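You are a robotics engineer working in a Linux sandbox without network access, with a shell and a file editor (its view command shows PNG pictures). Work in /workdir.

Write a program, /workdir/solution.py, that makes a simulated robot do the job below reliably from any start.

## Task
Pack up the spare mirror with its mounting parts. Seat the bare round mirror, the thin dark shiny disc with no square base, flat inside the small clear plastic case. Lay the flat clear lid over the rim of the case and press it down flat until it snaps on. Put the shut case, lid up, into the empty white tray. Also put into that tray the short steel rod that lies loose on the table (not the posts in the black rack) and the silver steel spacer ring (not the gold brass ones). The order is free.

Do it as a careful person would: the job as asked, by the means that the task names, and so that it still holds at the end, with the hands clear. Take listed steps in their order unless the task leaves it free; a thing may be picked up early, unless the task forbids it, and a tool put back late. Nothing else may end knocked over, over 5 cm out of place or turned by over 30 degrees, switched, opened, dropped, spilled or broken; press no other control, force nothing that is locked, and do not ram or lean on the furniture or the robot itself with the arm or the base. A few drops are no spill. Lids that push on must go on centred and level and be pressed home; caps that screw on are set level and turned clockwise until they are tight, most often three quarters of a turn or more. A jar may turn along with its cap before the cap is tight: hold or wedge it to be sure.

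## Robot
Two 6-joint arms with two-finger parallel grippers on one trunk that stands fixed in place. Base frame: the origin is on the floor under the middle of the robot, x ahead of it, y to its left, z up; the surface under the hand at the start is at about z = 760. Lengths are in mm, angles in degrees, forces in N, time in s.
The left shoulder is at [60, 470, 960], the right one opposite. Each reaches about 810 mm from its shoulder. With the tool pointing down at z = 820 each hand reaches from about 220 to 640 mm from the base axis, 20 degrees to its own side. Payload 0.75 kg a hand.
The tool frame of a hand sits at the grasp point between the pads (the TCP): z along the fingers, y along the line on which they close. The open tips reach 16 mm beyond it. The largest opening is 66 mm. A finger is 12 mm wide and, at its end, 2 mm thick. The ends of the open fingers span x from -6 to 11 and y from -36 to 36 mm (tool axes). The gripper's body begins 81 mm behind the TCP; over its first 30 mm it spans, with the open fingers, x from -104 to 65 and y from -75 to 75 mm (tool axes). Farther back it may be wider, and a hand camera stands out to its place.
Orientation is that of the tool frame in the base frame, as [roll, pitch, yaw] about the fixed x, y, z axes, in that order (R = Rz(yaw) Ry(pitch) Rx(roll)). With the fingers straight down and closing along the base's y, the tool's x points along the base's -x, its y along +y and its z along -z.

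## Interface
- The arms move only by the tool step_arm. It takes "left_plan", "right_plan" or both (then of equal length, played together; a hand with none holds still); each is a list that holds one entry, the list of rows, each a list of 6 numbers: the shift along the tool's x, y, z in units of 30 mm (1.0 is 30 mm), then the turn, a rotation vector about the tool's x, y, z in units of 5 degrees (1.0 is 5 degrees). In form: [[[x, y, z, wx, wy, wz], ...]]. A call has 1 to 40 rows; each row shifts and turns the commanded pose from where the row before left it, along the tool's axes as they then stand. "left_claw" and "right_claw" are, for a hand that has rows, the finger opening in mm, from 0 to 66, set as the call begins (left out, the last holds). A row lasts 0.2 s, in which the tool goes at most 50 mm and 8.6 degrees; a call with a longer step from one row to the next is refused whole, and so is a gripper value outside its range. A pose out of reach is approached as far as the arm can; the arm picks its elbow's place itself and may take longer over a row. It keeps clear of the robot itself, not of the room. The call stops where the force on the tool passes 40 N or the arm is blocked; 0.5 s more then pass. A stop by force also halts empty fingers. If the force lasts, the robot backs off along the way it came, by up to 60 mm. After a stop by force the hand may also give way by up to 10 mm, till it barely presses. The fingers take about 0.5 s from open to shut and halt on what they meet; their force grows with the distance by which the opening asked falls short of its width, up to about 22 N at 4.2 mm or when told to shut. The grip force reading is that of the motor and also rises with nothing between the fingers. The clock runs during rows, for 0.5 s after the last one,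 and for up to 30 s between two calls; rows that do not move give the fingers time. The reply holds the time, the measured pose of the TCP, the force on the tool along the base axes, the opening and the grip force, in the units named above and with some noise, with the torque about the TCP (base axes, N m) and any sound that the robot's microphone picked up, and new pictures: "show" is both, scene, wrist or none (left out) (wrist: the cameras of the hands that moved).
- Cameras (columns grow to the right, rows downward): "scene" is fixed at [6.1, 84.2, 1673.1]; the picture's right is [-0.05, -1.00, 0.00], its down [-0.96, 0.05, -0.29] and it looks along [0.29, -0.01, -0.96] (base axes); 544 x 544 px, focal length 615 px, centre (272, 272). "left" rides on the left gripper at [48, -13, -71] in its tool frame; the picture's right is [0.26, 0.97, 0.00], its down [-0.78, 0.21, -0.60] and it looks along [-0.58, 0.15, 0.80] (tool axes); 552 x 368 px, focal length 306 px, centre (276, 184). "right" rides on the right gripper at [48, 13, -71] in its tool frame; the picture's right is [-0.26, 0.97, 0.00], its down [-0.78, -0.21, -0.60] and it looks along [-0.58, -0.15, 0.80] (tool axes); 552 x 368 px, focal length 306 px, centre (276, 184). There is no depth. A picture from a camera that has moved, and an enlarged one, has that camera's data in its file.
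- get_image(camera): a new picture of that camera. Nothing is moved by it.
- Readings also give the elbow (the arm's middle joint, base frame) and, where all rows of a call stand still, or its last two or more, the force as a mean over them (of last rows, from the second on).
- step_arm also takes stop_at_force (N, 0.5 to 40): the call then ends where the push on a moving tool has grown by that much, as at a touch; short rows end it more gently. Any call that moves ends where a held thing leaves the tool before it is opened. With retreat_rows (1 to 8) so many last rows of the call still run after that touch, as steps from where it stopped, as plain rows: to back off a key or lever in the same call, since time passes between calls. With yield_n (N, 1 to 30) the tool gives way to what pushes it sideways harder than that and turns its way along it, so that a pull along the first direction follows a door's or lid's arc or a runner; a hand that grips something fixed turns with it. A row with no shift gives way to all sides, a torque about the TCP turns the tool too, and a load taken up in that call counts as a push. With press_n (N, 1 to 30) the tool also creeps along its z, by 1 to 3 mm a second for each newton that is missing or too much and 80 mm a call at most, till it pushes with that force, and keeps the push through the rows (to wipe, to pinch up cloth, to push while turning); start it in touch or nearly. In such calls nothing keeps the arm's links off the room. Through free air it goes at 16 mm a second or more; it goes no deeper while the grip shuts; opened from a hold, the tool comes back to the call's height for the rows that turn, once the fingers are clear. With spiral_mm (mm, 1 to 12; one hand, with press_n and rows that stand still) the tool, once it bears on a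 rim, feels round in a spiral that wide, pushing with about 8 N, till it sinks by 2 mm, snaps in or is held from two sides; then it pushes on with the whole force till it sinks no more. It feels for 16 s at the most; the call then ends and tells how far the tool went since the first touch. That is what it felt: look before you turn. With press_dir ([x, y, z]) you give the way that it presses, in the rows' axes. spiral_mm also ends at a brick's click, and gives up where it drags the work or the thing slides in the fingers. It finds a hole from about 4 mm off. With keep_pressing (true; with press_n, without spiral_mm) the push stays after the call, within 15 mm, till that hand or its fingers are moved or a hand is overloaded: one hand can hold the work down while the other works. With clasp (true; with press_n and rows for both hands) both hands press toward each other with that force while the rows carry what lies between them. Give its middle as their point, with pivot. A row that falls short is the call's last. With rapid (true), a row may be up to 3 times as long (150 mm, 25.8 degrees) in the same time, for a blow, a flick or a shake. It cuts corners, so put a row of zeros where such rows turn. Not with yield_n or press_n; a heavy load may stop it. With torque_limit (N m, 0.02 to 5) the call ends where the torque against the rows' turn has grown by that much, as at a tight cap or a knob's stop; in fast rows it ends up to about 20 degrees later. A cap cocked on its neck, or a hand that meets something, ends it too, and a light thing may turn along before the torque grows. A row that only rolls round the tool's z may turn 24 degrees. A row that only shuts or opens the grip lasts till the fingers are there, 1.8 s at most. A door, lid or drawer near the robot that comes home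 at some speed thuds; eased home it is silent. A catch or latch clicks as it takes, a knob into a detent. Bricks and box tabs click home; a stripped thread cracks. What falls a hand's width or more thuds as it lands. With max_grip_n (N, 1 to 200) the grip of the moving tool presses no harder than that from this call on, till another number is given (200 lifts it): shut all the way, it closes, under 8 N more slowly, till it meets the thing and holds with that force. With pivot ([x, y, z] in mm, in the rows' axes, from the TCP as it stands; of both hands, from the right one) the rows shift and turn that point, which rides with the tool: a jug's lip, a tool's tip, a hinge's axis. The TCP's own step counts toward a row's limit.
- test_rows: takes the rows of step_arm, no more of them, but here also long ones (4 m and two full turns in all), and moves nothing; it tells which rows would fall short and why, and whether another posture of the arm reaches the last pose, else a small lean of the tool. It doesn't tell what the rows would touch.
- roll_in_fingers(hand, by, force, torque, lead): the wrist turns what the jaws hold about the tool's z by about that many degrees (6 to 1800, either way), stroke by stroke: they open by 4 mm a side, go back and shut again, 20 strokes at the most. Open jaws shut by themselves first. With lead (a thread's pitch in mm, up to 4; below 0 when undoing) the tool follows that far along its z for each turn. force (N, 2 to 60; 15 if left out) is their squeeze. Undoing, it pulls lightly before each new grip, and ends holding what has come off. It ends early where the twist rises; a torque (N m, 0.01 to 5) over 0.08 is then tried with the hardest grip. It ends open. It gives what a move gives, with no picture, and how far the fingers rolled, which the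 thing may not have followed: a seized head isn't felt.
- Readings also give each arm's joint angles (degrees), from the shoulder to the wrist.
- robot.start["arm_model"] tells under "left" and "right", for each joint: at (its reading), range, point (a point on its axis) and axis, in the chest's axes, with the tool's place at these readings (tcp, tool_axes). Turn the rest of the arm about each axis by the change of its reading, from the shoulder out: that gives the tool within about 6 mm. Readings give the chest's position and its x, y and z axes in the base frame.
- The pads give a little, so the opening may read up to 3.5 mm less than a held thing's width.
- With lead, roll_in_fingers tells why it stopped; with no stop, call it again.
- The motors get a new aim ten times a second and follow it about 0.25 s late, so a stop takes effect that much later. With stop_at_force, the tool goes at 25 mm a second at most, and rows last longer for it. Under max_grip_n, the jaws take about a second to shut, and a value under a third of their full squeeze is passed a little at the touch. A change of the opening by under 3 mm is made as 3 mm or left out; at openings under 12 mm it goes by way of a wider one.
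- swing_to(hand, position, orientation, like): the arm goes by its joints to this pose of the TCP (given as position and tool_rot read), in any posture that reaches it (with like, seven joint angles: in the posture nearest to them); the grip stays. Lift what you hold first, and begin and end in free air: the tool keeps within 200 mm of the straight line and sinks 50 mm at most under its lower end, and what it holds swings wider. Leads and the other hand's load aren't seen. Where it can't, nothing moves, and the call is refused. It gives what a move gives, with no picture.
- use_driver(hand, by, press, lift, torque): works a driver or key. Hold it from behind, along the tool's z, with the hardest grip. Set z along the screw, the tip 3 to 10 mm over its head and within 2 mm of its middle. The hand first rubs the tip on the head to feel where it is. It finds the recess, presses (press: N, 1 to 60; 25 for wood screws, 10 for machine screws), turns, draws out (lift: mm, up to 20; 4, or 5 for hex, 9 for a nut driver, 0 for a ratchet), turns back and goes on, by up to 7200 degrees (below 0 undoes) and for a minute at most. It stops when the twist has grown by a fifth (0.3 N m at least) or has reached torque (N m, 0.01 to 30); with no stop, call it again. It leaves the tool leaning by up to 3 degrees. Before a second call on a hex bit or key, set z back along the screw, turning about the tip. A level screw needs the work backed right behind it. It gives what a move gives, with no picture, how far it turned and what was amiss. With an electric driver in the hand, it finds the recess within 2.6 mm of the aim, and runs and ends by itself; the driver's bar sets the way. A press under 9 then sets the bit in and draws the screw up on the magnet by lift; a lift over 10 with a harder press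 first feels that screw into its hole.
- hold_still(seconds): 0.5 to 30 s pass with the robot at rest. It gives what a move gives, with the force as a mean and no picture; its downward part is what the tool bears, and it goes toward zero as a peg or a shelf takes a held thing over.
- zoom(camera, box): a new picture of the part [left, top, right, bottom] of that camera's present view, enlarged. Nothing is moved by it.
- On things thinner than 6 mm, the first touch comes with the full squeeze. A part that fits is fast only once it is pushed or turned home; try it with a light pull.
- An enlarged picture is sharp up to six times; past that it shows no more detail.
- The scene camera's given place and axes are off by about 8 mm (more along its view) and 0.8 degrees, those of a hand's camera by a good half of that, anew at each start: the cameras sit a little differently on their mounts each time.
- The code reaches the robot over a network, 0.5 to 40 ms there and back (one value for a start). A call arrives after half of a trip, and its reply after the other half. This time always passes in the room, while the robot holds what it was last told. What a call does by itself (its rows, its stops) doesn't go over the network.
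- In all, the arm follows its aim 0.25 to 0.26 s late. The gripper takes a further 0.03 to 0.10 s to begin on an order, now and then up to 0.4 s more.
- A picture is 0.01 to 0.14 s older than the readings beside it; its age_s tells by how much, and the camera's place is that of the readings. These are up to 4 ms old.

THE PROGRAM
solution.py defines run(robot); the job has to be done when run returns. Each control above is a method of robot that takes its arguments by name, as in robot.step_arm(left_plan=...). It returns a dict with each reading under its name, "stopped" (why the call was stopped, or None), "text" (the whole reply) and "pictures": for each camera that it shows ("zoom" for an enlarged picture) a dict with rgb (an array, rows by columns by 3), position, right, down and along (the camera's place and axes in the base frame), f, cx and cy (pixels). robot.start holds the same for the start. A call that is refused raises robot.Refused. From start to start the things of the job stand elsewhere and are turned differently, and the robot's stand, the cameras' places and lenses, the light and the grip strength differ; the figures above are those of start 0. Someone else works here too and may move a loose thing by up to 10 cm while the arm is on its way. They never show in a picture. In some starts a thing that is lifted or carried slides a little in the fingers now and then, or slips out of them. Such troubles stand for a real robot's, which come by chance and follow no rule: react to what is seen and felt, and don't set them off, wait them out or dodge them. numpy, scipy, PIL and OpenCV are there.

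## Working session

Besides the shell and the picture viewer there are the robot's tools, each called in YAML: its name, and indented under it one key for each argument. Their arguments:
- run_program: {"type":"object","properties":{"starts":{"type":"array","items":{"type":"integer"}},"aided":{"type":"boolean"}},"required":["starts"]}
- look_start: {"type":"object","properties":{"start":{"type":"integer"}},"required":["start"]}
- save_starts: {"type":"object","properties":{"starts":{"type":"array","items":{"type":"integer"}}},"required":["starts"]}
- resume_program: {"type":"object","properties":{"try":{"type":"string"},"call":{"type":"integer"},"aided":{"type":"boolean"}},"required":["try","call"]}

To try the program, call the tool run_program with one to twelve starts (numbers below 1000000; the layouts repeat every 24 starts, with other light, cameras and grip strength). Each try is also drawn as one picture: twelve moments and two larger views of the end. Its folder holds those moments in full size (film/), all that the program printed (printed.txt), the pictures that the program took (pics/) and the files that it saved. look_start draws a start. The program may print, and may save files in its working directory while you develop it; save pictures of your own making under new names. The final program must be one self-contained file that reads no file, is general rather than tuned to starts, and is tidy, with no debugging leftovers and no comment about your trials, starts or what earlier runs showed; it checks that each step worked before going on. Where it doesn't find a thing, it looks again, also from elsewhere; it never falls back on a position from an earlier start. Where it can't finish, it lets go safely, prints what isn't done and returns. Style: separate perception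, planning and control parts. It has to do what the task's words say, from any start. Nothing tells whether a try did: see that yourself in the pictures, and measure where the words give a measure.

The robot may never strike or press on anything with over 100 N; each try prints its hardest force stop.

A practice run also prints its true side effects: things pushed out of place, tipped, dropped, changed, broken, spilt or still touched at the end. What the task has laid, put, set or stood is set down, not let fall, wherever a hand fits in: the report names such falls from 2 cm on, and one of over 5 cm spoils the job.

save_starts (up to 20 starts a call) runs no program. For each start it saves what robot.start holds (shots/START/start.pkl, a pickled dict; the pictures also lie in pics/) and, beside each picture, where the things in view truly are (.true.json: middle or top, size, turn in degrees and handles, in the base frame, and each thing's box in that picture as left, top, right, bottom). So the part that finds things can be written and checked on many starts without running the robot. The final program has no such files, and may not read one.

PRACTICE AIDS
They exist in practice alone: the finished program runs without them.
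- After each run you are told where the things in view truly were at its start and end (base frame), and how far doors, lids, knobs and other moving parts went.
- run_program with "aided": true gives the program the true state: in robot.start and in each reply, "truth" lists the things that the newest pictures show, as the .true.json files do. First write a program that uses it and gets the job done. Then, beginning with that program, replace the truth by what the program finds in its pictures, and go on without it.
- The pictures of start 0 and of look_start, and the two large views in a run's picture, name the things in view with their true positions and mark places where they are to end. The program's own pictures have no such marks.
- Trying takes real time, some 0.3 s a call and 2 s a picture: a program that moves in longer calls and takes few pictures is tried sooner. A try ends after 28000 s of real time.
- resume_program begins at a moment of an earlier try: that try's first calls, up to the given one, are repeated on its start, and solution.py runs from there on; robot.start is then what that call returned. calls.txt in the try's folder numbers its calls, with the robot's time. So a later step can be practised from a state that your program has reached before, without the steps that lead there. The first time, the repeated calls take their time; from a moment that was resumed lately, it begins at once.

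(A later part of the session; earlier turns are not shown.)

```bash
cd /workdir; cat src/p8_job.py
```

```text
# --------------------------------------------------------------------------------------
# The job
# --------------------------------------------------------------------------------------

BOARD = Grid((150, -400), (600, 560), 0.75)
WORK_LOW, WORK_HIGH = (170, -330), (570, 500)
PARKING = {"left": (300, 500, 1000), "right": (300, -460, 1000)}
LOOKOUTS = ([(200, y) for y in (-230, -130, -30, 70, 170, 270, 370)]
            + [(320, y) for y in (320, 190, 60, -70, -200)])
OUTWARD = {"left": 1, "right": -1}
HOVER = TABLE + 46  # fingertips of an empty hand that looks at its work
HIGH = TABLE + 140  # fingertips clear of the room


def at_level(p, z):
    return raised(p, z - p[2, 3])


def stepped_back(hand, distance):
    return nudged(hand, np.r_[-distance * rot_z(heading(hand))[:, 0], 0, 0, 0])


def in_view(hand, kind):
    """From over a thing, a hand stands back until its camera shows the thing's near end."""
    return stepped_back(hand, max(kind.length / 2 - 20, 0))


def is_near(a, b, distance):
    """True if two poses differ by less than this many mm, and degrees of heading."""
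    return (np.linalg.norm(a[:2, 3] - b[:2, 3]) < distance
            and abs(wrap(heading(a) - heading(b))) < distance * DEG)


class Job:
    """Keeps track of the things, and works until all of them are where they belong."""

    def __init__(self, robot):
        self.robot = robot
        self.arms = {side: Arm(robot, side) for side in PARKING}
        self.board = self.planner = None
        self.things = {}
        self.shut = False
        self.askew = 0  # how often the lid has been found off its seat
        self.astray = None  # a thing that was no longer where it had been seen
        self.tried = []  # hand poses from which a thing could not be seen or taken
        self.failures = Counter()  # how often moving each kind of thing has gone wrong

    # ---- What is where ----

    def note(self, thing):
        """Records a thing's place; what rides on it moves along."""
        kind, old = thing.kind, self.things.get(thing.kind)
        if old is not None:
            turn = wrap(old.yaw - thing.yaw)
            turn = turn if kind.round else np.pi * round(turn / np.pi)
            thing = replace(thing, pose=thing.pose @ pose(rot_z(turn), (0, 0, 0)))
            self.shift(kind, thing.pose)
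        self.things[kind] = thing

    def shift(self, kind, new_pose):
        change = new_pose @ inverse(self.things[kind].pose)
        for rider in riders(kind, self.things):
            self.things[rider] = Thing(rider, change @ self.things[rider].pose)
        self.things[kind] = Thing(kind, new_pose)

    def others(self, kind):
        return apart_from(kind, self.things)

    def is_inside(self, kind, container):
        return (kind in self.things and container in self.things
                and is_in(self.things[kind], self.things[container]))

    def is_covered(self):
        return LID in riders(CASE, self.things)

    def undone(self):
        """The parts of the job that are still to do, in the order in which to try them."""
        parts = [("the mirror is not in the case", MIRROR, CASE, self.shut or self.is_inside(MIRROR, CASE)),
                 ("the lid is not snapped on", LID, CASE, self.shut),
                 ("the case is not in the tray", CASE, TRAY, self.is_inside(CASE, TRAY)),
                 ("the spacer ring is not in the tray", SPACER, TRAY, self.is_inside(SPACER, TRAY)),
                 ("the rod is not in the tray", ROD, TRAY, self.is_inside(ROD, TRAY))]
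        return [part[:3] for part in parts if not part[3]]

    # ---- Looking ----

    def survey(self):
        """Finds all things with the scene camera, and what that misses with the hand cameras."""
        self.clear_hands()
        places = Grid((200, -260), (541, 441), 20).points().reshape(-1, 2)
        view = photograph(self.robot, places, self.board and self.board.scene_pose)
        self.board = self.board or Board([view], BOARD)
        edges, missing = EdgeMap(view, WORK_LOW, WORK_HIGH, TABLE + 10), []
        for kind in KINDS:
            if not self.spot(kind, edges, missing):
                missing.append(kind)
        if self.planner is None:
            self.planner = Planner({side: arm.error for side, arm in self.arms.items()},
                                   find_clutter(self.board, self.things.values(), BOARD), self.board.front)
        hints = [hint for kind in missing for hint in
                 (self.things.get(kind), find(kind, edges, self.board, self.others(kind), 0.2)) if hint]
        self.search(missing, hints)
        self.astray = None

    def recognise(self, kind, view, vet=True):
        """A thing as the view shows it about where it was, or the rod anywhere in the tray."""
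        thing = self.things.get(kind)
        thing = thing and confirm(thing, past_rim(view, thing, self.others(kind)), vet)
        if thing is None and kind is ROD and TRAY in self.things:
            return find_rod_in(self.things[TRAY], view, self.others(ROD))
        return thing

    def spot(self, kind, edges, missing):
        """Looks for a thing all over a view, first where it was. True if its place is known.

        A lid on the case hardly shows from afar. It and the mirror under it are taken to be
        still there, unless the lid is loose and turns up elsewhere.
        """
        covered = kind in (LID, MIRROR) and self.is_covered()
        if covered and (self.shut or kind is MIRROR or CASE in missing):
            return True
        others = [thing for thing in self.others(kind) if thing.kind not in missing
                  and KINDS.index(thing.kind) < KINDS.index(kind)]
        thing = None if covered else self.recognise(kind, edges.view)
        if thing is None or not fits_among(thing, others):
            thing = find(kind, edges, self.board, others)
        if thing is not None:
            self.note(thing)
        return covered or thing is not None

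    def search(self, missing, hints):
        """Looks with the hand cameras, first at the hints, until these kinds are found."""
        for xy in [np.maximum(hint.xy - (50, 0), (200, -np.inf)) for hint in hints] + LOOKOUTS:
            if not missing:
                return
            lookout = self.planner.lookout(at_height(xy, HIGH - 30))
            if lookout is None:
                continue
            arm = self.arms[lookout[0]]
            self.bring(arm, lookout[1], 66)
            edges = EdgeMap(arm.look(self.board), np.maximum(np.subtract(xy, (150, 230)), WORK_LOW),
                            np.minimum(np.add(xy, (270, 230)), WORK_HIGH), TABLE + 10)
            for kind in list(missing):
                if self.spot(kind, edges, missing):
                    missing.remove(kind)
        for kind in missing:
            print(f"the {kind.name} is nowhere to be seen")
            self.things.pop(kind, None)
        if LID in missing and self.is_inside(MIRROR, CASE):  # it may have fallen onto the case
            self.things[LID] = Thing(LID, raised(self.things[CASE].pose, CASE.height))

    def look(self, arm):
        """A view from where the hand is. It also tells how a held thing lies in the fingers."""
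        view = arm.look(self.board)
        if arm.held is not None:
            self.check_hold(arm)
            arm.held = Thing(arm.held.kind, inverse(arm.pose) @ as_held(arm.load, view).pose)
            view = without(view, arm.load)
        return view

    def glance(self, arm, kind, vet=True):
        """Looks at a thing from where the hand is. True if it is seen."""
        thing = self.recognise(kind, self.look(arm), vet)
        # A hand sees only a part of the tray, and places it less well than the scene camera.
        if thing is not None and not (kind is TRAY and is_near(thing.pose, self.things[TRAY].pose, 4)):
            self.note(thing)
        return thing is not None

    def sight(self, arm, kind):
        """Looks at a thing from where the empty hand is, and if need be from a little elsewhere."""
        start = arm.pose
        if self.glance(arm, kind):
            return
        asides = [nudged(stepped_back(start, back), np.array([0, 0, 20, 0, 0, turn * DEG]))
                  for back, turn in ((35, 0), (15, 25), (15, -25), (-15, 0))]
        for aside in [aside for aside in asides if arm.error.joints_for(aside) is not None][:2]:
            arm.move(aside)
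            if self.glance(arm, kind):
                return
        self.tried.append(start)
        raise Trouble(f"the {kind.name} is not where it was")

    def sight_base(self, arm, base, goal):
        """Looks past the held thing at the base on which it is to go."""
        view, kind = self.look(arm), arm.held.kind
        for standpoint in self.planner.standpoints(arm.side, kind, goal, inverse(arm.held.pose),
                                                   self.things[base], self.things, view, arm.mount):
            self.carry(arm, standpoint)
            if self.glance(arm, base):
                return
        self.astray = self.things[base]
        raise Trouble(f"the {base.name} is not where it was")

    def sight_through_lid(self, arm):
        """Looks at case and mirror through the held lid. True if lid and case are both made out."""
        view = arm.look(self.board)
        case = settle(self.things[CASE], view, 4)
        if case.support < 0.8 or not is_just_there(arm.load, view):
            return False
        self.note(case)
        if is_gone(self.things[MIRROR], view):
            raise Trouble("the mirror does not show in the case")
        return True

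    def sight_seat(self, arm):
        """Looks at the lid on the case. True if it lies centred and square, ready to be pressed on."""
        view = arm.look(self.board)
        seat = Thing(LID, raised(settle(self.things[CASE], view, 4).pose, LID_REST))
        seated = is_near(settle(seat, view, 5).pose, seat.pose, 1.6 + 0.2 * self.askew)
        self.askew += not seated
        return seated

    # ---- Getting about ----

    def park(self, arm):
        parking = pose(np.eye(3), PARKING[arm.side])
        if np.linalg.norm(arm.pose[:3, 3] - parking[:3, 3]) > 60:
            arm.rise(HIGH, speed=30)
            arm.move(parking, opening=66)

    def bring(self, arm, target, opening):
        """Takes an empty hand to a pose over the table, once the other one is out of the way."""
        for other in self.arms.values():
            if other is not arm:
                self.park(other)
        for x, y, turn in ((320, 100, 0), (290, 180, 0), (300, 30, -30), (260, 260, -60)):
            if not arm.error.fixes:
                outward = OUTWARD[arm.side]
                arm.move(pose(rot_z(outward * turn * DEG), (x, outward * y, HIGH + 25)), opening=66)
                arm.look(self.board)
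        if not arm.error.fixes:
            raise Trouble(f"the {arm.side} hand's camera cannot make out the table")
        arm.rise(HOVER)
        over = [at_level(target, HIGH - 30)] if arm.pose[2, 3] > HIGH and target[2, 3] < HIGH - 40 else []
        arm.move(*over, target, opening=opening)

    # ---- Handling ----

    def check_hold(self, arm):
        if not arm.is_holding():
            raise Trouble(f"the {arm.side} hand does not hold the {arm.held.kind.name}")

    def take(self, kind, base):
        """Picks a thing up in a way that suits its next place. Returns the arm that holds it."""
        for attempt in range(4):
            plan, expected = self.plan(kind, base), self.things[kind].pose
            arm, grip = self.arms[plan.side], grip_of(kind, plan.grasp)
            hover = at_level(expected @ plan.grasp, max(HOVER, expected[2, 3] + kind.height + 18))
            self.bring(arm, in_view(hover, kind), grip.opening)
            self.sight(arm, kind)
            if not (is_near(self.things[kind].pose, expected, 10)
                    and self.planner.reaches(arm.side, self.things[kind].pose @ plan.grasp)):
                continue
            expected = self.things[kind].pose
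            arm.move(raised(expected @ plan.grasp, kind.height - grip.tip + 5), speed=15)
            seen = self.glance(arm, kind, vet=False)
            if (seen or attempt) and is_near(self.things[kind].pose, expected, 4):
                break
        else:
            raise Trouble(f"the {kind.name} does not stay where it is seen")
        thing = self.things[kind]
        self.tried.append(thing.pose @ plan.grasp)
        arm.lower(thing.pose @ plan.grasp)
        arm.grip(grip.force)
        arm.held = centred(thing, arm.pose)
        self.check_hold(arm)
        arm.move(raised(arm.pose, CARRY - thing.foot), speed=12)
        self.check_hold(arm)
        self.tried.pop()
        return arm

    def carry(self, arm, place):
        """Takes the held thing, at carrying height, over this pose."""
        arm.rise(arm.pose[2, 3] + CARRY - arm.load.foot)
        arm.move(at_level(place, CARRY) @ inverse(arm.held.pose), speed=25)

    def goal(self, arm, base, near=None):
        kind = arm.held.kind
        goal = self.planner.best_goal(arm.side, kind, inverse(arm.held.pose), base, self.things, near)
        if goal is None:
            raise Trouble(f"the {arm.side} arm has no place to put the {kind.name}")
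        return goal

    def line_up(self, arm, base):
        """Brings the held thing just over its place on the base. Returns that place."""
        kind, goal = arm.held.kind, self.goal(arm, base)
        for _ in range(4):
            self.sight_base(arm, base, goal)
            goal = self.goal(arm, base, goal)
            self.carry(arm, goal)
            over_rim = at_level(goal, self.things[base].foot + base.height + 6)
            arm.move(over_rim @ inverse(arm.held.pose), speed=8)
            if kind is LID and self.sight_through_lid(arm):
                return self.goal(arm, base, goal)
            if kind is not LID and not is_gone(self.things[base], self.look(arm)):
                return goal
        raise Trouble(f"the {kind.name} cannot be lined up with the {base.name}")

    def set_on_table(self, arm, goal):
        self.carry(arm, goal)
        self.look(arm)
        self.set_down(arm, goal)

    def set_down(self, arm, goal):
        """Lowers the held thing to rest, lets go and draws back to where it is in view."""
        kind, grasp = arm.held.kind, inverse(arm.held.pose)
        self.check_hold(arm)
        if arm.load.foot > goal[2, 3] + 13:
            arm.move(raised(goal, 9) @ grasp, speed=8)
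        arm.lower(raised(goal, 0.4) @ grasp)
        placed = arm.load
        self.shift(kind, lying(kind, placed.xy, placed.yaw, goal[2, 3]).pose)
        arm.open(grip_of(kind, grasp).release)
        top = at_level(arm.pose, max(HOVER, goal[2, 3] + kind.height + 22))
        arm.move(raised(top, -12), in_view(top, kind), speed=12)

    def press_lid(self, arm):
        """Presses the lid, which lies on the case, home: gently, and if need be firmly."""
        lid = self.things[LID]
        top = pose(arm.pose[:3, :3], (*lid.xy, lid.foot + LID.height + 0.7))
        arm.move(raised(top, 10), speed=10, opening=16)
        for forces in (range(4, 37, 4), (15, 30, 58)):
            if not arm.snapped:
                arm.lower(top)
                arm.press(forces)
                arm.rise(top[2, 3] + 10)
        arm.move(in_view(at_level(top, HOVER + 5), LID), opening=66)

    def lifts_case(self, arm):
        """True if the case has come up with the lid."""
        standing, view = self.things[CASE], arm.look(self.board)
        hanging = Thing(CASE, raised(standing.pose, arm.load.foot - self.things[LID].foot))
        return settle(hanging, view, 5).support > settle(standing, view, 5).support + 0.05

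    def close_case(self):
        """Lays the lid on the case, anew if it is there already, and presses it on if it lies centred.

        The case is shut once the lid has snapped, or has borne the case's weight and been pressed again.
        """
        covered = self.is_covered()
        if covered:  # its ribs may stand on the rim
            self.shift(LID, at_level(self.things[LID].pose, self.things[CASE].foot + CASE.height - 0.5))
        arm = self.take(LID, CASE)
        clings = covered and self.lifts_case(arm)
        self.set_down(arm, self.things[LID].pose if clings else self.line_up(arm, CASE))
        if self.sight_seat(arm) or arm.snapped:
            self.press_lid(arm)
            self.shut = arm.snapped or clings
            self.sight(arm, CASE if self.shut else LID)

    def let_go(self, arm):
        """Sets down what a hand still holds, on a free place or else right where it is."""
        load, grasp = arm.load, inverse(arm.held.pose)
        refuge = self.planner.refuge(arm.side, load, grasp, self.things, self.astray)
        here = lying(load.kind, load.xy, load.yaw, level_for(load.kind, load.xy, self.others(load.kind)))
        for goal in (refuge, here.pose):
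            try:
                if goal is not None and arm.is_holding():
                    self.set_on_table(arm, goal)
            except Trouble as trouble:
                print(trouble)
        if arm.held is not None:
            arm.open(grip_of(load.kind, grasp).release)

    def free_lid(self):
        """Takes the case elsewhere, so that a lid which leans on it comes to lie flat."""
        self.astray = self.things[CASE]
        self.let_go(self.take(CASE, None))
        raise Trouble("the lid has to be looked for anew")

    # ---- The order of work ----

    def plan(self, kind, base):
        plan = self.planner.transfer(kind, base, self.things, self.tried)
        if not np.isfinite(plan.cost):
            raise Trouble(f"no arm can move the {kind.name}")
        return plan

    def next_move(self):
        """The thing to move next and its base, which is None for the shared zone; or None."""
        undone = [part[1:] for part in self.undone()]
        packing = [part for part in undone if CASE in part]
        moves = []
        for kind, base in packing[:1] + [part for part in undone if CASE not in part]:
            if kind not in self.things or base not in self.things or self.failures[kind] > 7:
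                continue
            if base is CASE and not self.planner.is_shared(self.things[CASE]) and self.failures[CASE] < 4:
                cost = self.planner.transfer(CASE, None, self.things).cost
                moves.append((cost / 3, CASE, None))  # it has to be lifted from there in any case
            cost = self.planner.transfer(kind, base, self.things).cost
            if cost == np.inf or (cost > EASY and not self.planner.is_shared(self.things[kind])):
                moves.append((self.planner.transfer(kind, None, self.things).cost + 4, kind, None))
            moves.append((cost, kind, base))
        return min(moves, key=lambda move: max(move[0], EASY + 4))[1:] if moves else None

    def carry_out(self, kind, base):
        """Moves a thing onto its base, or with no base into the shared zone, and checks it there."""
        if kind is LID and self.failures[LID] % 3 == 2:
            self.free_lid()
        if (kind, base) == (LID, CASE):
            self.close_case()
            return
        arm = self.take(kind, base)
        if base is None:
            self.set_on_table(arm, self.goal(arm, None))
        else:
            self.set_down(arm, self.line_up(arm, base))
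        self.sight(arm, kind)

    def clear_hands(self):
        """Empties both hands and takes them away from the work."""
        for arm in sorted(self.arms.values(), key=lambda arm: arm.held is None):
            try:
                if arm.held is not None:
                    self.let_go(arm)
                self.park(arm)
            except Trouble as trouble:
                print(trouble)

    def run(self):
        """Works till a fresh survey leaves nothing to do. Any trouble calls for a survey too."""
        move = None
        for _ in range(45):
            try:
                if move is None:
                    self.survey()
                    move = self.next_move()
                    if move is None:
                        break
                self.carry_out(*move)
                move = self.next_move()
            except (Trouble, ValueError, cv2.error, self.robot.Refused) as trouble:
                print(trouble)
                self.failures.update((move or ())[:1])
                move = None
        self.clear_hands()
        print("; ".join(part[0] for part in self.undone()) or "the job is done")


def run(robot):
    Job(robot).run()
```

```bash
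cd /workdir; cat tools/see.py; cat runs/034_start146/printed.txt; ls runs/034_start146; cat runs/034_start146/trace.txt | sed -n 1,200p | cut -c1-170 | tail -120
```

```text
"""see.py run call... : overlays of the looks at these calls"""
exec(open('/workdir/tools/env.py').read())
L=load_run(sys.argv[1]);calls=[int(x) for x in sys.argv[2:]];ims=[];k=1.4 if len(calls)>1 else 2.6
for e in L['views']:
    if e['call'] in calls:
        v=get_view(L,e);im=bgr(cv2.resize(v.rgb,None,fx=k,fy=k,interpolation=cv2.INTER_CUBIC))
        def draw(t,col): dots(im,(v.project(apply(t.pose,t.wire(v))).mean(1)+.5)*k-.5,col,1.1)
        if 'kind' in e: draw(Thing(KN[e['kind']],e['thing']),(0,255,0) if e['ok'] else (0,0,255))
        if e.get('load'): draw(Thing(KN[e['load'][0]],e['load'][1]),(255,0,255))
        cv2.putText(im,f"#{e['call']} {e.get('kind')}",(5,18),0,0.6,(0,255,255),2);ims.append(im)
mont(ims,min(2,len(ims)),'/workdir/v/a.png')
#97 the mirror does not show in the case
#256 the job is done
calls 256 pics 77 cpu 26
calls.txt
film
film.png
log.pkl
pics
printed.txt
solution.py
trace.txt
#26   lowered 4>4.2/4N 2>1.5/4N 0>1.1/4N 0>-0.4/4N off [ 0.4 -0.3 -0.4 -0.2 -0.  -0. ]
#29   l sees case: (319.9,14.4,760.0 y-59.3 t0.0) moved 0.6 s0.96 v1.00 hand (311.9,28.9,805.5 y-60.3 t0.4) 
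#29 PLAN mirror -> case right cost 4.9
#35   r sees mirror: (221.0,-116.4,760.0 y0.0 t0.0) moved 0.3 s0.87 v1.00 hand (218.9,-117.9,803.8 y0.4 t0.3) 
#37   r sees mirror: (220.5,-116.4,759.9 y0.0 t0.0) moved 0.4 s0.81 v1.00 hand (221.5,-117.1,770.4 y0.1 t0.1) 
#40   lowered 4>4.5/6N 2>2.0/6N 0>-0.3/6N off [-0.7  0.1 -0.3 -0.2  0.  -0.3]
#41   grip w24.0
#43   held mirror (-0.3,0.0,-1.0 y0.0 t0.2) w24.0 
#45   held mirror (-0.3,0.0,-1.0 y0.0 t0.2) w24.0 
#45   r sees case: (320.1,14.5,760.1 y-60.1 t0.0) moved 0.2 s0.96 v0.55 hand (312.3,-2.2,795.5 y30.5 t0.9) 
#49   held mirror (-0.3,0.0,-1.0 y0.0 t0.2) w24.0 
#49   is_gone case False
#55   lowered 4>3.3/5N 2>2.7/3N 2>-0.1/-7N 0>1.9/2N 0>-0.2/-7N off [-0.7  0.8 -0.2  0.1  0.2 -0.1]
#58   r sees mirror: (319.1,14.8,764.0 y29.8 t0.0) moved 0.5 s0.83 v1.00 hand (319.4,14.2,805.7 y29.6 t0.6) 
#58 PLAN lid -> case right cost 3.7
#60   r sees lid: (341.6,-150.2,760.0 y89.6 t0.0) moved 0.2 s0.90 v1.00 hand (342.3,-171.5,810.0 y89.5 t0.5) 
#62   r sees lid: (341.7,-150.2,760.0 y89.7 t0.0) moved 0.1 s0.89 v0.99 hand (341.9,-156.8,770.7 y89.5 t0.5) 
#65   lowered 4>4.0/4N 2>2.2/6N 0>0.5/6N off [-0.5  0.2  0.5  0.   0.1  0.1]
#66   grip w51.5
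#68   held lid (8.5,-0.0,-1.0 y-0.0 t0.5) w51.5 
#70   held lid (8.7,0.0,-1.5 y-0.2 t1.0) w51.5 
#70   r sees case: (319.9,14.1,760.1 y-59.5 t0.0) moved 0.4 s0.98 v0.29 hand (271.6,-45.8,798.5 y-60.3 t0.1) 
#73   is_just_there lid True
#73   is_gone mirror False
#73   through lid True (319.9,14.0,760.1 y-59.5 t0.0) moved 0.1 s0.96
#77   lowered 4>4.2/-5N 2>1.1/3N 0>1.5/1N 0>-0.8/5N off [ 0.  -0.  -0.8 -0.   0.1  0. ]
#80   seat False
#80 PLAN lid -> case left cost 0.2
#84   l sees lid: (319.2,14.7,781.5 y-59.1 t0.0) moved 1.0 s0.87 v0.96 hand (312.2,40.6,796.4 y-59.5 t2.0) 
#86   l sees lid: (319.4,14.4,781.3 y-58.9 t0.0) moved 0.4 s0.87 v1.00 hand (315.8,23.4,790.8 y-59.1 t0.7) 
#88   lowered 4>1.8/6N 0>-0.1/5N off [-0.8 -0.7 -0.1 -0.1  0.2 -0.3]
#89   grip w51.5
#91   lifts_case False
#92   held lid (8.1,0.3,-2.6 y-0.2 t0.5) w51.5 
#94   held lid (7.9,0.2,-2.4 y0.0 t0.3) w51.5 
#94   l sees case: (319.1,12.5,760.0 y-57.1 t0.0) moved 1.7 s0.92 v0.45 hand (359.3,62.4,801.2 y-59.3 t0.9) 
#97   is_just_there lid True
#97   is_gone mirror True
#97 !! the mirror does not show in the case
#100   held lid (8.2,0.5,-2.9 y-0.2 t0.8) w51.5 
#104   lowered 4>4.1/4N 2>1.9/6N 0>0.2/5N off [ 0.8 -0.2  0.2 -0.1 -0.1  0.2]
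#116   spot tray: (387.2,208.7,760.0 y85.2 t0.0) s0.96
#116   spot case: (319.1,12.9,760.1 y-57.7 t0.0) s1.00
#116   spot lid: (275.2,99.3,760.0 y-57.1 t0.0) s0.96
#116   spot rod: (440.5,-59.8,760.0 y29.1 t0.0) s0.99
#116   spot spacer ring: (271.1,-6.7,760.0 y0.0 t0.0) s0.99
#116   spot mirror: (323.6,17.3,764.0 y32.2 t0.0) s1.00
#116 PLAN lid -> case left cost 0.1
#118   l sees lid: (275.2,99.5,760.0 y-56.9 t0.0) moved 0.2 s0.97 v1.00 hand (267.0,124.4,798.9 y-57.1 t1.7) 
#120   l sees lid: (275.2,99.5,760.0 y-57.1 t0.0) moved 0.1 s0.91 v1.00 hand (270.3,107.4,768.9 y-56.6 t0.5) 
#123   lowered 4>4.1/6N 2>1.8/5N 0>-0.3/4N off [-0.7 -0.3 -0.3 -0.1 -0.  -0.1]
#124   grip w51.5
#126   held lid (9.4,0.5,-1.5 y0.4 t0.7) w51.5 
#128   held lid (9.5,0.5,-1.5 y0.4 t0.9) w51.5 
#128   l sees case: (319.1,12.5,760.1 y-57.4 t0.0) moved 0.4 s0.92 v0.41 hand (357.9,62.3,801.9 y-58.1 t0.9) 
#131   is_just_there lid True
#131   is_gone mirror False
#131   through lid True (318.7,13.0,760.1 y-57.6 t0.0) moved 0.7 s0.95
#134   lowered 4>2.6/6N 2>2.1/5N 0>0.0/5N off [ 0.3  0.3  0.   0.1  0.1 -0.1]
#137   seat True
#144   lowered 4>4.9/6N 4>4.0/2N 2>1.7/2N 2>1.2/3N 0>0.4/-4N 0>0.1/-4N off [-0.4  0.4  0.1  0.  -0.1  0.3]
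#145    {}  F [-5.4, 7.2, 7.9] p [327.4, 20.3, 801.6]
#146    {}  F [-4.0, 7.2, 10.7] p [327.4, 20.4, 801.3]
#147    {}  F [3.3, -5.9, 14.8] p [327.4, 21.0, 801.4]
#148    {'heard': 'snap'}  F [3.7, -7.0, 17.9] p [327.5, 20.9, 800.5]
#149    {}  F [0.0, -0.1, 0.2] p [327.4, 20.8, 800.8]
#152   l sees case: (317.3,15.5,760.1 y-57.4 t0.0) moved 2.9 s0.97 v1.00 hand (310.7,25.5,812.4 y-57.8 t0.5) 
#152 PLAN case -> tray left cost 7.3
#154   l sees case: (317.1,15.8,760.1 y-57.2 t0.0) moved 0.3 s0.96 v1.00 hand (309.0,28.1,805.9 y-57.4 t0.3) 
#156   l sees case: (317.3,15.8,760.1 y-57.5 t0.0) moved 0.2 s0.95 v0.99 hand (317.5,16.2,787.9 y-57.2 t0.3) 
#160   lowered 4>8.3/6N 4>1.1/3N 1>1.4/4N 0>-1.0/4N off [-0.7 -1.  -1.  -0.3 -0.1 -0.2]
#161   grip w49.3
#163   held case (1.0,0.0,-4.5 y0.0 t0.4) w49.3 
#165   held case (1.0,0.0,-4.5 y0.0 t0.4) w49.3 
#165   l sees tray: NO hand (348.6,200.9,806.7 y-4.9 t1.4) 
#167   held case (1.0,0.0,-4.5 y0.0 t0.4) w49.3 
#167   l sees tray: (387.2,208.7,760.0 y85.2 t0.0) kept 0.0 s0.96 v1.00 hand (371.7,178.2,803.2 y-4.7 t0.1) 
#170   held case (1.0,0.0,-4.5 y0.0 t0.4) w49.3 
#170   is_gone tray False
#174   lowered 4>5.1/5N 2>1.3/4N 0>0.2/4N off [-0.7 -0.7  0.2  0.1  0.3 -0.5]
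#177   l sees case: (389.7,236.6,763.8 y-5.4 t0.0) moved 1.2 s0.97 v1.00 hand (373.7,237.3,809.4 y-4.9 t0.5) 
#177 PLAN spacer ring -> tray left cost 0.1
#179   l sees spacer ring: (271.1,-6.4,760.0 y0.0 t0.0) moved 0.3 s0.99 v1.00 hand (272.2,-4.1,800.8 y0.0 t1.1) 
#181   l sees spacer ring: (270.9,-6.6,759.9 y0.0 t0.0) moved 0.3 s0.93 v1.00 hand (270.3,-6.8,774.7 y0.0 t0.5) 
#184   lowered 4>4.1/5N 2>1.5/3N 2>-0.6/-7N off [ 0.2  0.8 -0.6 -0.2 -0.1 -0.3]
#185   grip w23.7
#187   held spacer ring (-0.3,0.0,-3.5 y-0.0 t0.1) w23.7 
#189   held spacer ring (-0.3,0.0,-3.5 y0.0 t0.1) w23.7 
#189   l sees tray: (387.2,208.7,760.0 y85.2 t0.0) kept 0.0 s0.96 v1.00 hand (356.6,160.1,805.4 y40.1 t1.0) 
#192   held spacer ring (-0.3,-0.0,-3.5 y-0.0 t0.1) w23.7 
#192   is_gone tray False
#196   lowered 4>3.5/6N 2>1.2/5N 0>-0.2/6N off [-0.2 -0.9 -0.2 -0.3 -0.1  0.1]
#199   l sees spacer ring: (365.6,169.0,763.8 y40.3 t0.0) moved 1.1 s0.89 v1.00 hand (366.2,169.5,808.0 y40.4 t0.5) 
#199 PLAN rod -> None right cost 9.8
#203   r sees rod: (440.5,-59.8,759.9 y29.0 t0.0) moved 0.1 s0.88 v1.00 hand (433.0,-67.2,794.3 y29.2 t1.4) 
#205   r sees rod: (440.4,-59.8,759.9 y29.1 t0.0) moved 0.1 s0.83 v1.00 hand (439.3,-60.9,774.1 y29.3 t0.8) 
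#208   lowered 4>0.7/4N 0>1.9/3N 0>-2.1/-7N off [-1.2  0.2 -2.1  0.   0.   0.3]
#209   grip w11.2
#212   held rod (1.0,0.0,-1.7 y0.0 t0.2) w11.2 
#217   lowered 4>4.1/4N 2>3.0/5N 2>1.4/2N 0>-0.9/3N off [-0.7  0.1 -0.9  0.1  0.  -0. ]
#220   r sees rod: (259.5,0.0,759.9 y-0.5 t0.0) moved 0.2 s0.96 v1.00 hand (253.4,-0.1,806.8 y-0.3 t0.3) 
#220 PLAN rod -> tray left cost 2.4
#224   l sees rod: (259.4,0.1,759.9 y-0.2 t0.0) moved 0.1 s0.97 v1.00 hand (257.0,6.5,794.6 y-0.6 t1.6) 
#226   l sees rod: (259.5,0.0,759.8 y-0.1 t0.0) moved 0.1 s0.96 v1.00 hand (259.0,0.9,775.2 y-0.2 t0.6) 
#231   lowered 4>3.3/6N 3>1.8/-8N 2>1.9/4N 0>1.1/4N 0>-2.1/4N off [-0.3  1.  -2.1  0.1  0.4  0.4]
#232   grip w11.2
#234   held rod (-0.0,0.0,-0.6 y0.0 t0.4) w11.2 
#236   held rod (-0.0,-0.0,-0.6 y-0.0 t0.4) w11.2 
#236   l sees tray: (387.2,208.7,760.0 y85.2 t0.0) kept 0.0 s0.96 v1.00 hand (392.8,160.5,802.4 y85.4 t1.5) 
#239   held rod (-0.0,-0.0,-0.6 y0.0 t0.4) w11.2 UNLOCATED
#239   is_gone tray False
#243   lowered 4>4.5/6N 2>1.6/4N 0>-0.3/7N off [ 0.1  0.  -0.3 -0.1 -0.1 -0. ]
#246   l sees rod: (403.9,173.9,763.8 y83.6 t0.0) moved 3.7 s1.00 v1.00 hand (407.1,171.0,805.9 y85.2 t0.5) 
#256   spot tray: (388.1,208.4,760.1 y85.2 t0.0) s0.98
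#256   spot case: (390.0,236.4,763.8 y-4.8 t0.0) s1.00
#256   spot lid: (389.9,236.9,784.1 y-5.0 t0.0) s1.00
#256   spot rod: (405.2,174.8,763.9 y84.9 t0.0) s0.96
#256   spot spacer ring: (366.5,168.7,763.8 y40.3 t0.0) s0.95
#256   spot mirror: (389.2,242.7,767.8 y85.1 t0.0) s1.00
#256 !! the job is done
```

```bash
cd /workdir; grep -n "Kind(" src/*.py; grep -n "^WALL\|^FLOOR\|^TAPER" src/*.py; tail -32 runs/034_start144/trace.txt | cut -c1-170; tail -30 runs/034_start143/trace.txt | cut -c1-170
```

```text
src/p4_things.py:19:MIRROR = Kind("mirror", 25.4, 25.4, 6.0, 0.06, 0.8, round=True)
src/p4_things.py:20:SPACER = Kind("spacer ring", 25.0, 25.0, 11.0, 0.08, 0.86, round=True)
src/p4_things.py:21:ROD = Kind("rod", 50.0, 12.7, 12.7, 0.2, 0.86)
src/p4_things.py:22:LID = Kind("lid", 72.0, 52.0, 6.5, 0.035, 0.9)
src/p4_things.py:23:CASE = Kind("case", 70.0, 50.0, 22.0, 0.05, 0.88)
src/p4_things.py:24:TRAY = Kind("tray", 150.0, 110.0, 18.0, 0.04, 0.85)
src/p4_things.py:26:FLOOR = {TRAY: 3.8, CASE: 4.0}  # height of a container's floor
src/p4_things.py:29:WALL = {CASE: 3.0, TRAY: 2.0}
src/p4_things.py:30:TAPER = {CASE: 0.3, TRAY: 3.0}  # how far the foot stands back from the rim
#122   l sees case: (382.6,309.5,763.8 y-176.6 t0.0) moved 0.8 s1.00 v1.00 hand (370.5,306.1,810.7 y3.5 t0.5) 
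#122 PLAN spacer ring -> tray left cost 0.0
#124   l sees spacer ring: (230.4,109.0,760.0 y0.0 t0.0) moved 0.5 s1.00 v1.00 hand (230.6,113.5,800.2 y-0.1 t1.0) 
#126   l sees spacer ring: (230.2,109.0,759.9 y0.0 t0.0) moved 0.1 s0.92 v1.00 hand (230.1,109.8,775.7 y0.2 t0.4) 
#129   lowered 4>4.1/5N 2>2.0/5N 0>-0.6/6N off [-0.2 -0.1 -0.6 -0.   0.   0.4]
#130   grip w24.1
#132   held spacer ring (-0.3,0.0,-2.6 y-0.0 t0.2) w24.1 
#134   held spacer ring (-0.3,0.0,-2.6 y-0.0 t0.2) w24.1 
#134   l sees tray: (355.7,301.9,760.0 y3.3 t0.0) kept 0.0 s1.00 v1.00 hand (317.7,278.4,805.0 y3.2 t1.5) 
#137   held spacer ring (-0.3,0.0,-2.6 y-0.0 t0.2) w24.1 UNLOCATED
#137   is_gone tray False
#143   lowered 4>4.7/6N 2>1.3/5N 1>0.9/4N 0>0.2/9N 0>0.1/11N off [-0.1  0.7  0.1  0.2 -0.  -0.1]
#146   l sees spacer ring: (316.4,283.5,763.8 y3.2 t0.0) moved 0.4 s0.90 v1.00 hand (316.9,280.5,810.4 y3.5 t0.8) 
#146 PLAN rod -> tray left cost 3.7
#148   l sees rod: (361.4,171.8,759.9 y1.3 t0.0) moved 0.1 s0.99 v1.00 hand (356.0,173.4,801.9 y1.3 t0.6) 
#150   l sees rod: (361.3,171.9,759.9 y1.5 t0.0) moved 0.1 s0.98 v1.00 hand (362.2,171.4,779.1 y1.4 t0.4) 
#153   lowered 4>3.9/5N 2>0.7/5N 0>-2.2/4N off [-1.3 -0.2 -2.2  0.   0.3  0. ]
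#154   grip w11.5
#156   held rod (1.2,0.0,-0.5 y0.0 t0.3) w11.5 
#158   held rod (1.2,0.0,-0.5 y0.0 t0.3) w11.5 
#158   l sees tray: (355.7,301.9,760.0 y3.3 t0.0) kept 0.0 s1.00 v1.00 hand (303.3,318.8,804.2 y3.0 t1.0) 
#161   held rod (1.2,0.0,-0.5 y0.0 t0.3) w11.5 
#161   is_gone tray False
#166   lowered 4>4.1/6N 2>2.3/10N 0>2.1/18N off [ 0.3 -0.2  2.1  0.  -0.1  0.2]
#169   l sees rod: (313.8,325.8,763.8 y4.3 t0.0) moved 3.6 s1.00 v1.00 hand (309.7,320.7,807.5 y3.6 t0.1) 
#179   spot tray: (356.6,296.5,760.1 y3.4 t0.0) s1.00
#179   spot case: (383.0,306.6,763.8 y-176.5 t0.0) s1.00
#179   spot lid: (382.9,305.8,784.1 y3.7 t0.0) s1.00
#179   spot rod: (316.1,327.1,763.9 y4.5 t0.0) s1.00
#179   spot spacer ring: (317.3,279.6,763.8 y3.3 t0.0) s0.86
#179   spot mirror: (384.5,308.1,767.8 y93.7 t0.0) s1.00
#179 !! the job is done
#142   l sees spacer ring: (288.4,54.5,760.0 y0.0 t0.0) moved 0.1 s1.00 v1.00 hand (287.3,56.9,801.5 y-0.1 t0.8) 
#144   l sees spacer ring: (288.2,54.5,759.9 y0.0 t0.0) moved 0.1 s0.96 v1.00 hand (288.8,54.6,775.9 y0.6 t0.2) 
#148   lowered 4>2.7/4N 2>2.8/5N 2>0.5/3N 0>0.3/4N off [ 1.1  0.   0.3 -0.2  0.1 -0.3]
#149   grip w24.1
#151   held spacer ring (-2.8,0.0,-3.4 y0.0 t0.3) w24.1 
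#153   held spacer ring (-2.8,-0.0,-3.4 y0.0 t0.3) w24.1 
#153   l sees tray: (308.6,185.3,760.0 y28.4 t0.0) kept 0.0 s0.91 v1.00 hand (266.1,166.0,808.0 y28.3 t0.8) 
#156   held spacer ring (-2.8,-0.0,-3.4 y-0.0 t0.3) w24.1 
#156   is_gone tray False
#162   lowered 4>5.6/5N 4>3.8/3N 2>1.8/5N 0>0.8/4N 0>-0.2/6N off [ 0.2  0.4 -0.2  0.2 -0.2 -0. ]
#165   l sees spacer ring: (338.0,182.3,763.8 y28.3 t0.0) moved 0.2 s0.84 v1.00 hand (339.8,181.3,807.3 y27.7 t0.3) 
#165 PLAN rod -> tray left cost 13.6
#167   l sees rod: (436.2,25.6,759.9 y113.3 t0.0) moved 0.2 s0.99 v1.00 hand (432.3,31.5,801.5 y-66.5 t7.2) 
#169   l sees rod: (436.1,25.6,759.9 y113.4 t0.0) moved 0.1 s0.96 v1.00 hand (436.6,25.2,776.7 y-66.8 t8.0) 
#174   lowered 4>3.9/5N 4>3.7/2N 2>1.7/3N 2>1.8/5N 0>-1.8/-6N off [ 0.1 -0.1 -1.8  0.  -0.1  0.2]
#175   grip w11.5
#177   held rod (-0.0,0.0,-1.8 y180.0 t8.0) w11.5 
#179   held rod (-0.0,0.0,-1.8 y180.0 t8.0) w11.5 
#179   l sees tray: (308.6,185.3,760.0 y28.4 t0.0) kept 0.0 s0.91 v1.00 hand (364.8,225.1,807.8 y28.6 t8.3) 
#182   held rod (-0.0,0.0,-1.8 y-180.0 t8.0) w11.5 
#182   is_gone tray False
#187   lowered 4>4.0/6N 4>2.8/3N 2>1.6/6N 0>-0.7/7N off [ 0.8  0.6 -0.7 -0.  -0.1  0.4]
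#190   l sees rod: (327.8,219.0,763.8 y-148.7 t0.0) moved 2.6 s1.00 v1.00 hand (323.3,218.2,809.3 y28.8 t8.3) 
#199   spot tray: (311.7,184.3,760.1 y27.9 t0.0) s0.94
#199   spot case: (284.5,170.0,763.9 y118.1 t0.0) s0.94
#199   spot lid: (283.2,169.9,784.2 y-61.7 t0.0) s1.00
#199   spot rod: (328.9,219.7,763.9 y-151.0 t0.0) s1.00
#199   spot spacer ring: (338.5,180.8,763.8 y27.9 t0.0) s0.92
#199   spot mirror: (283.1,169.6,767.9 y28.2 t0.0) s1.00
#199 !! the job is done
```

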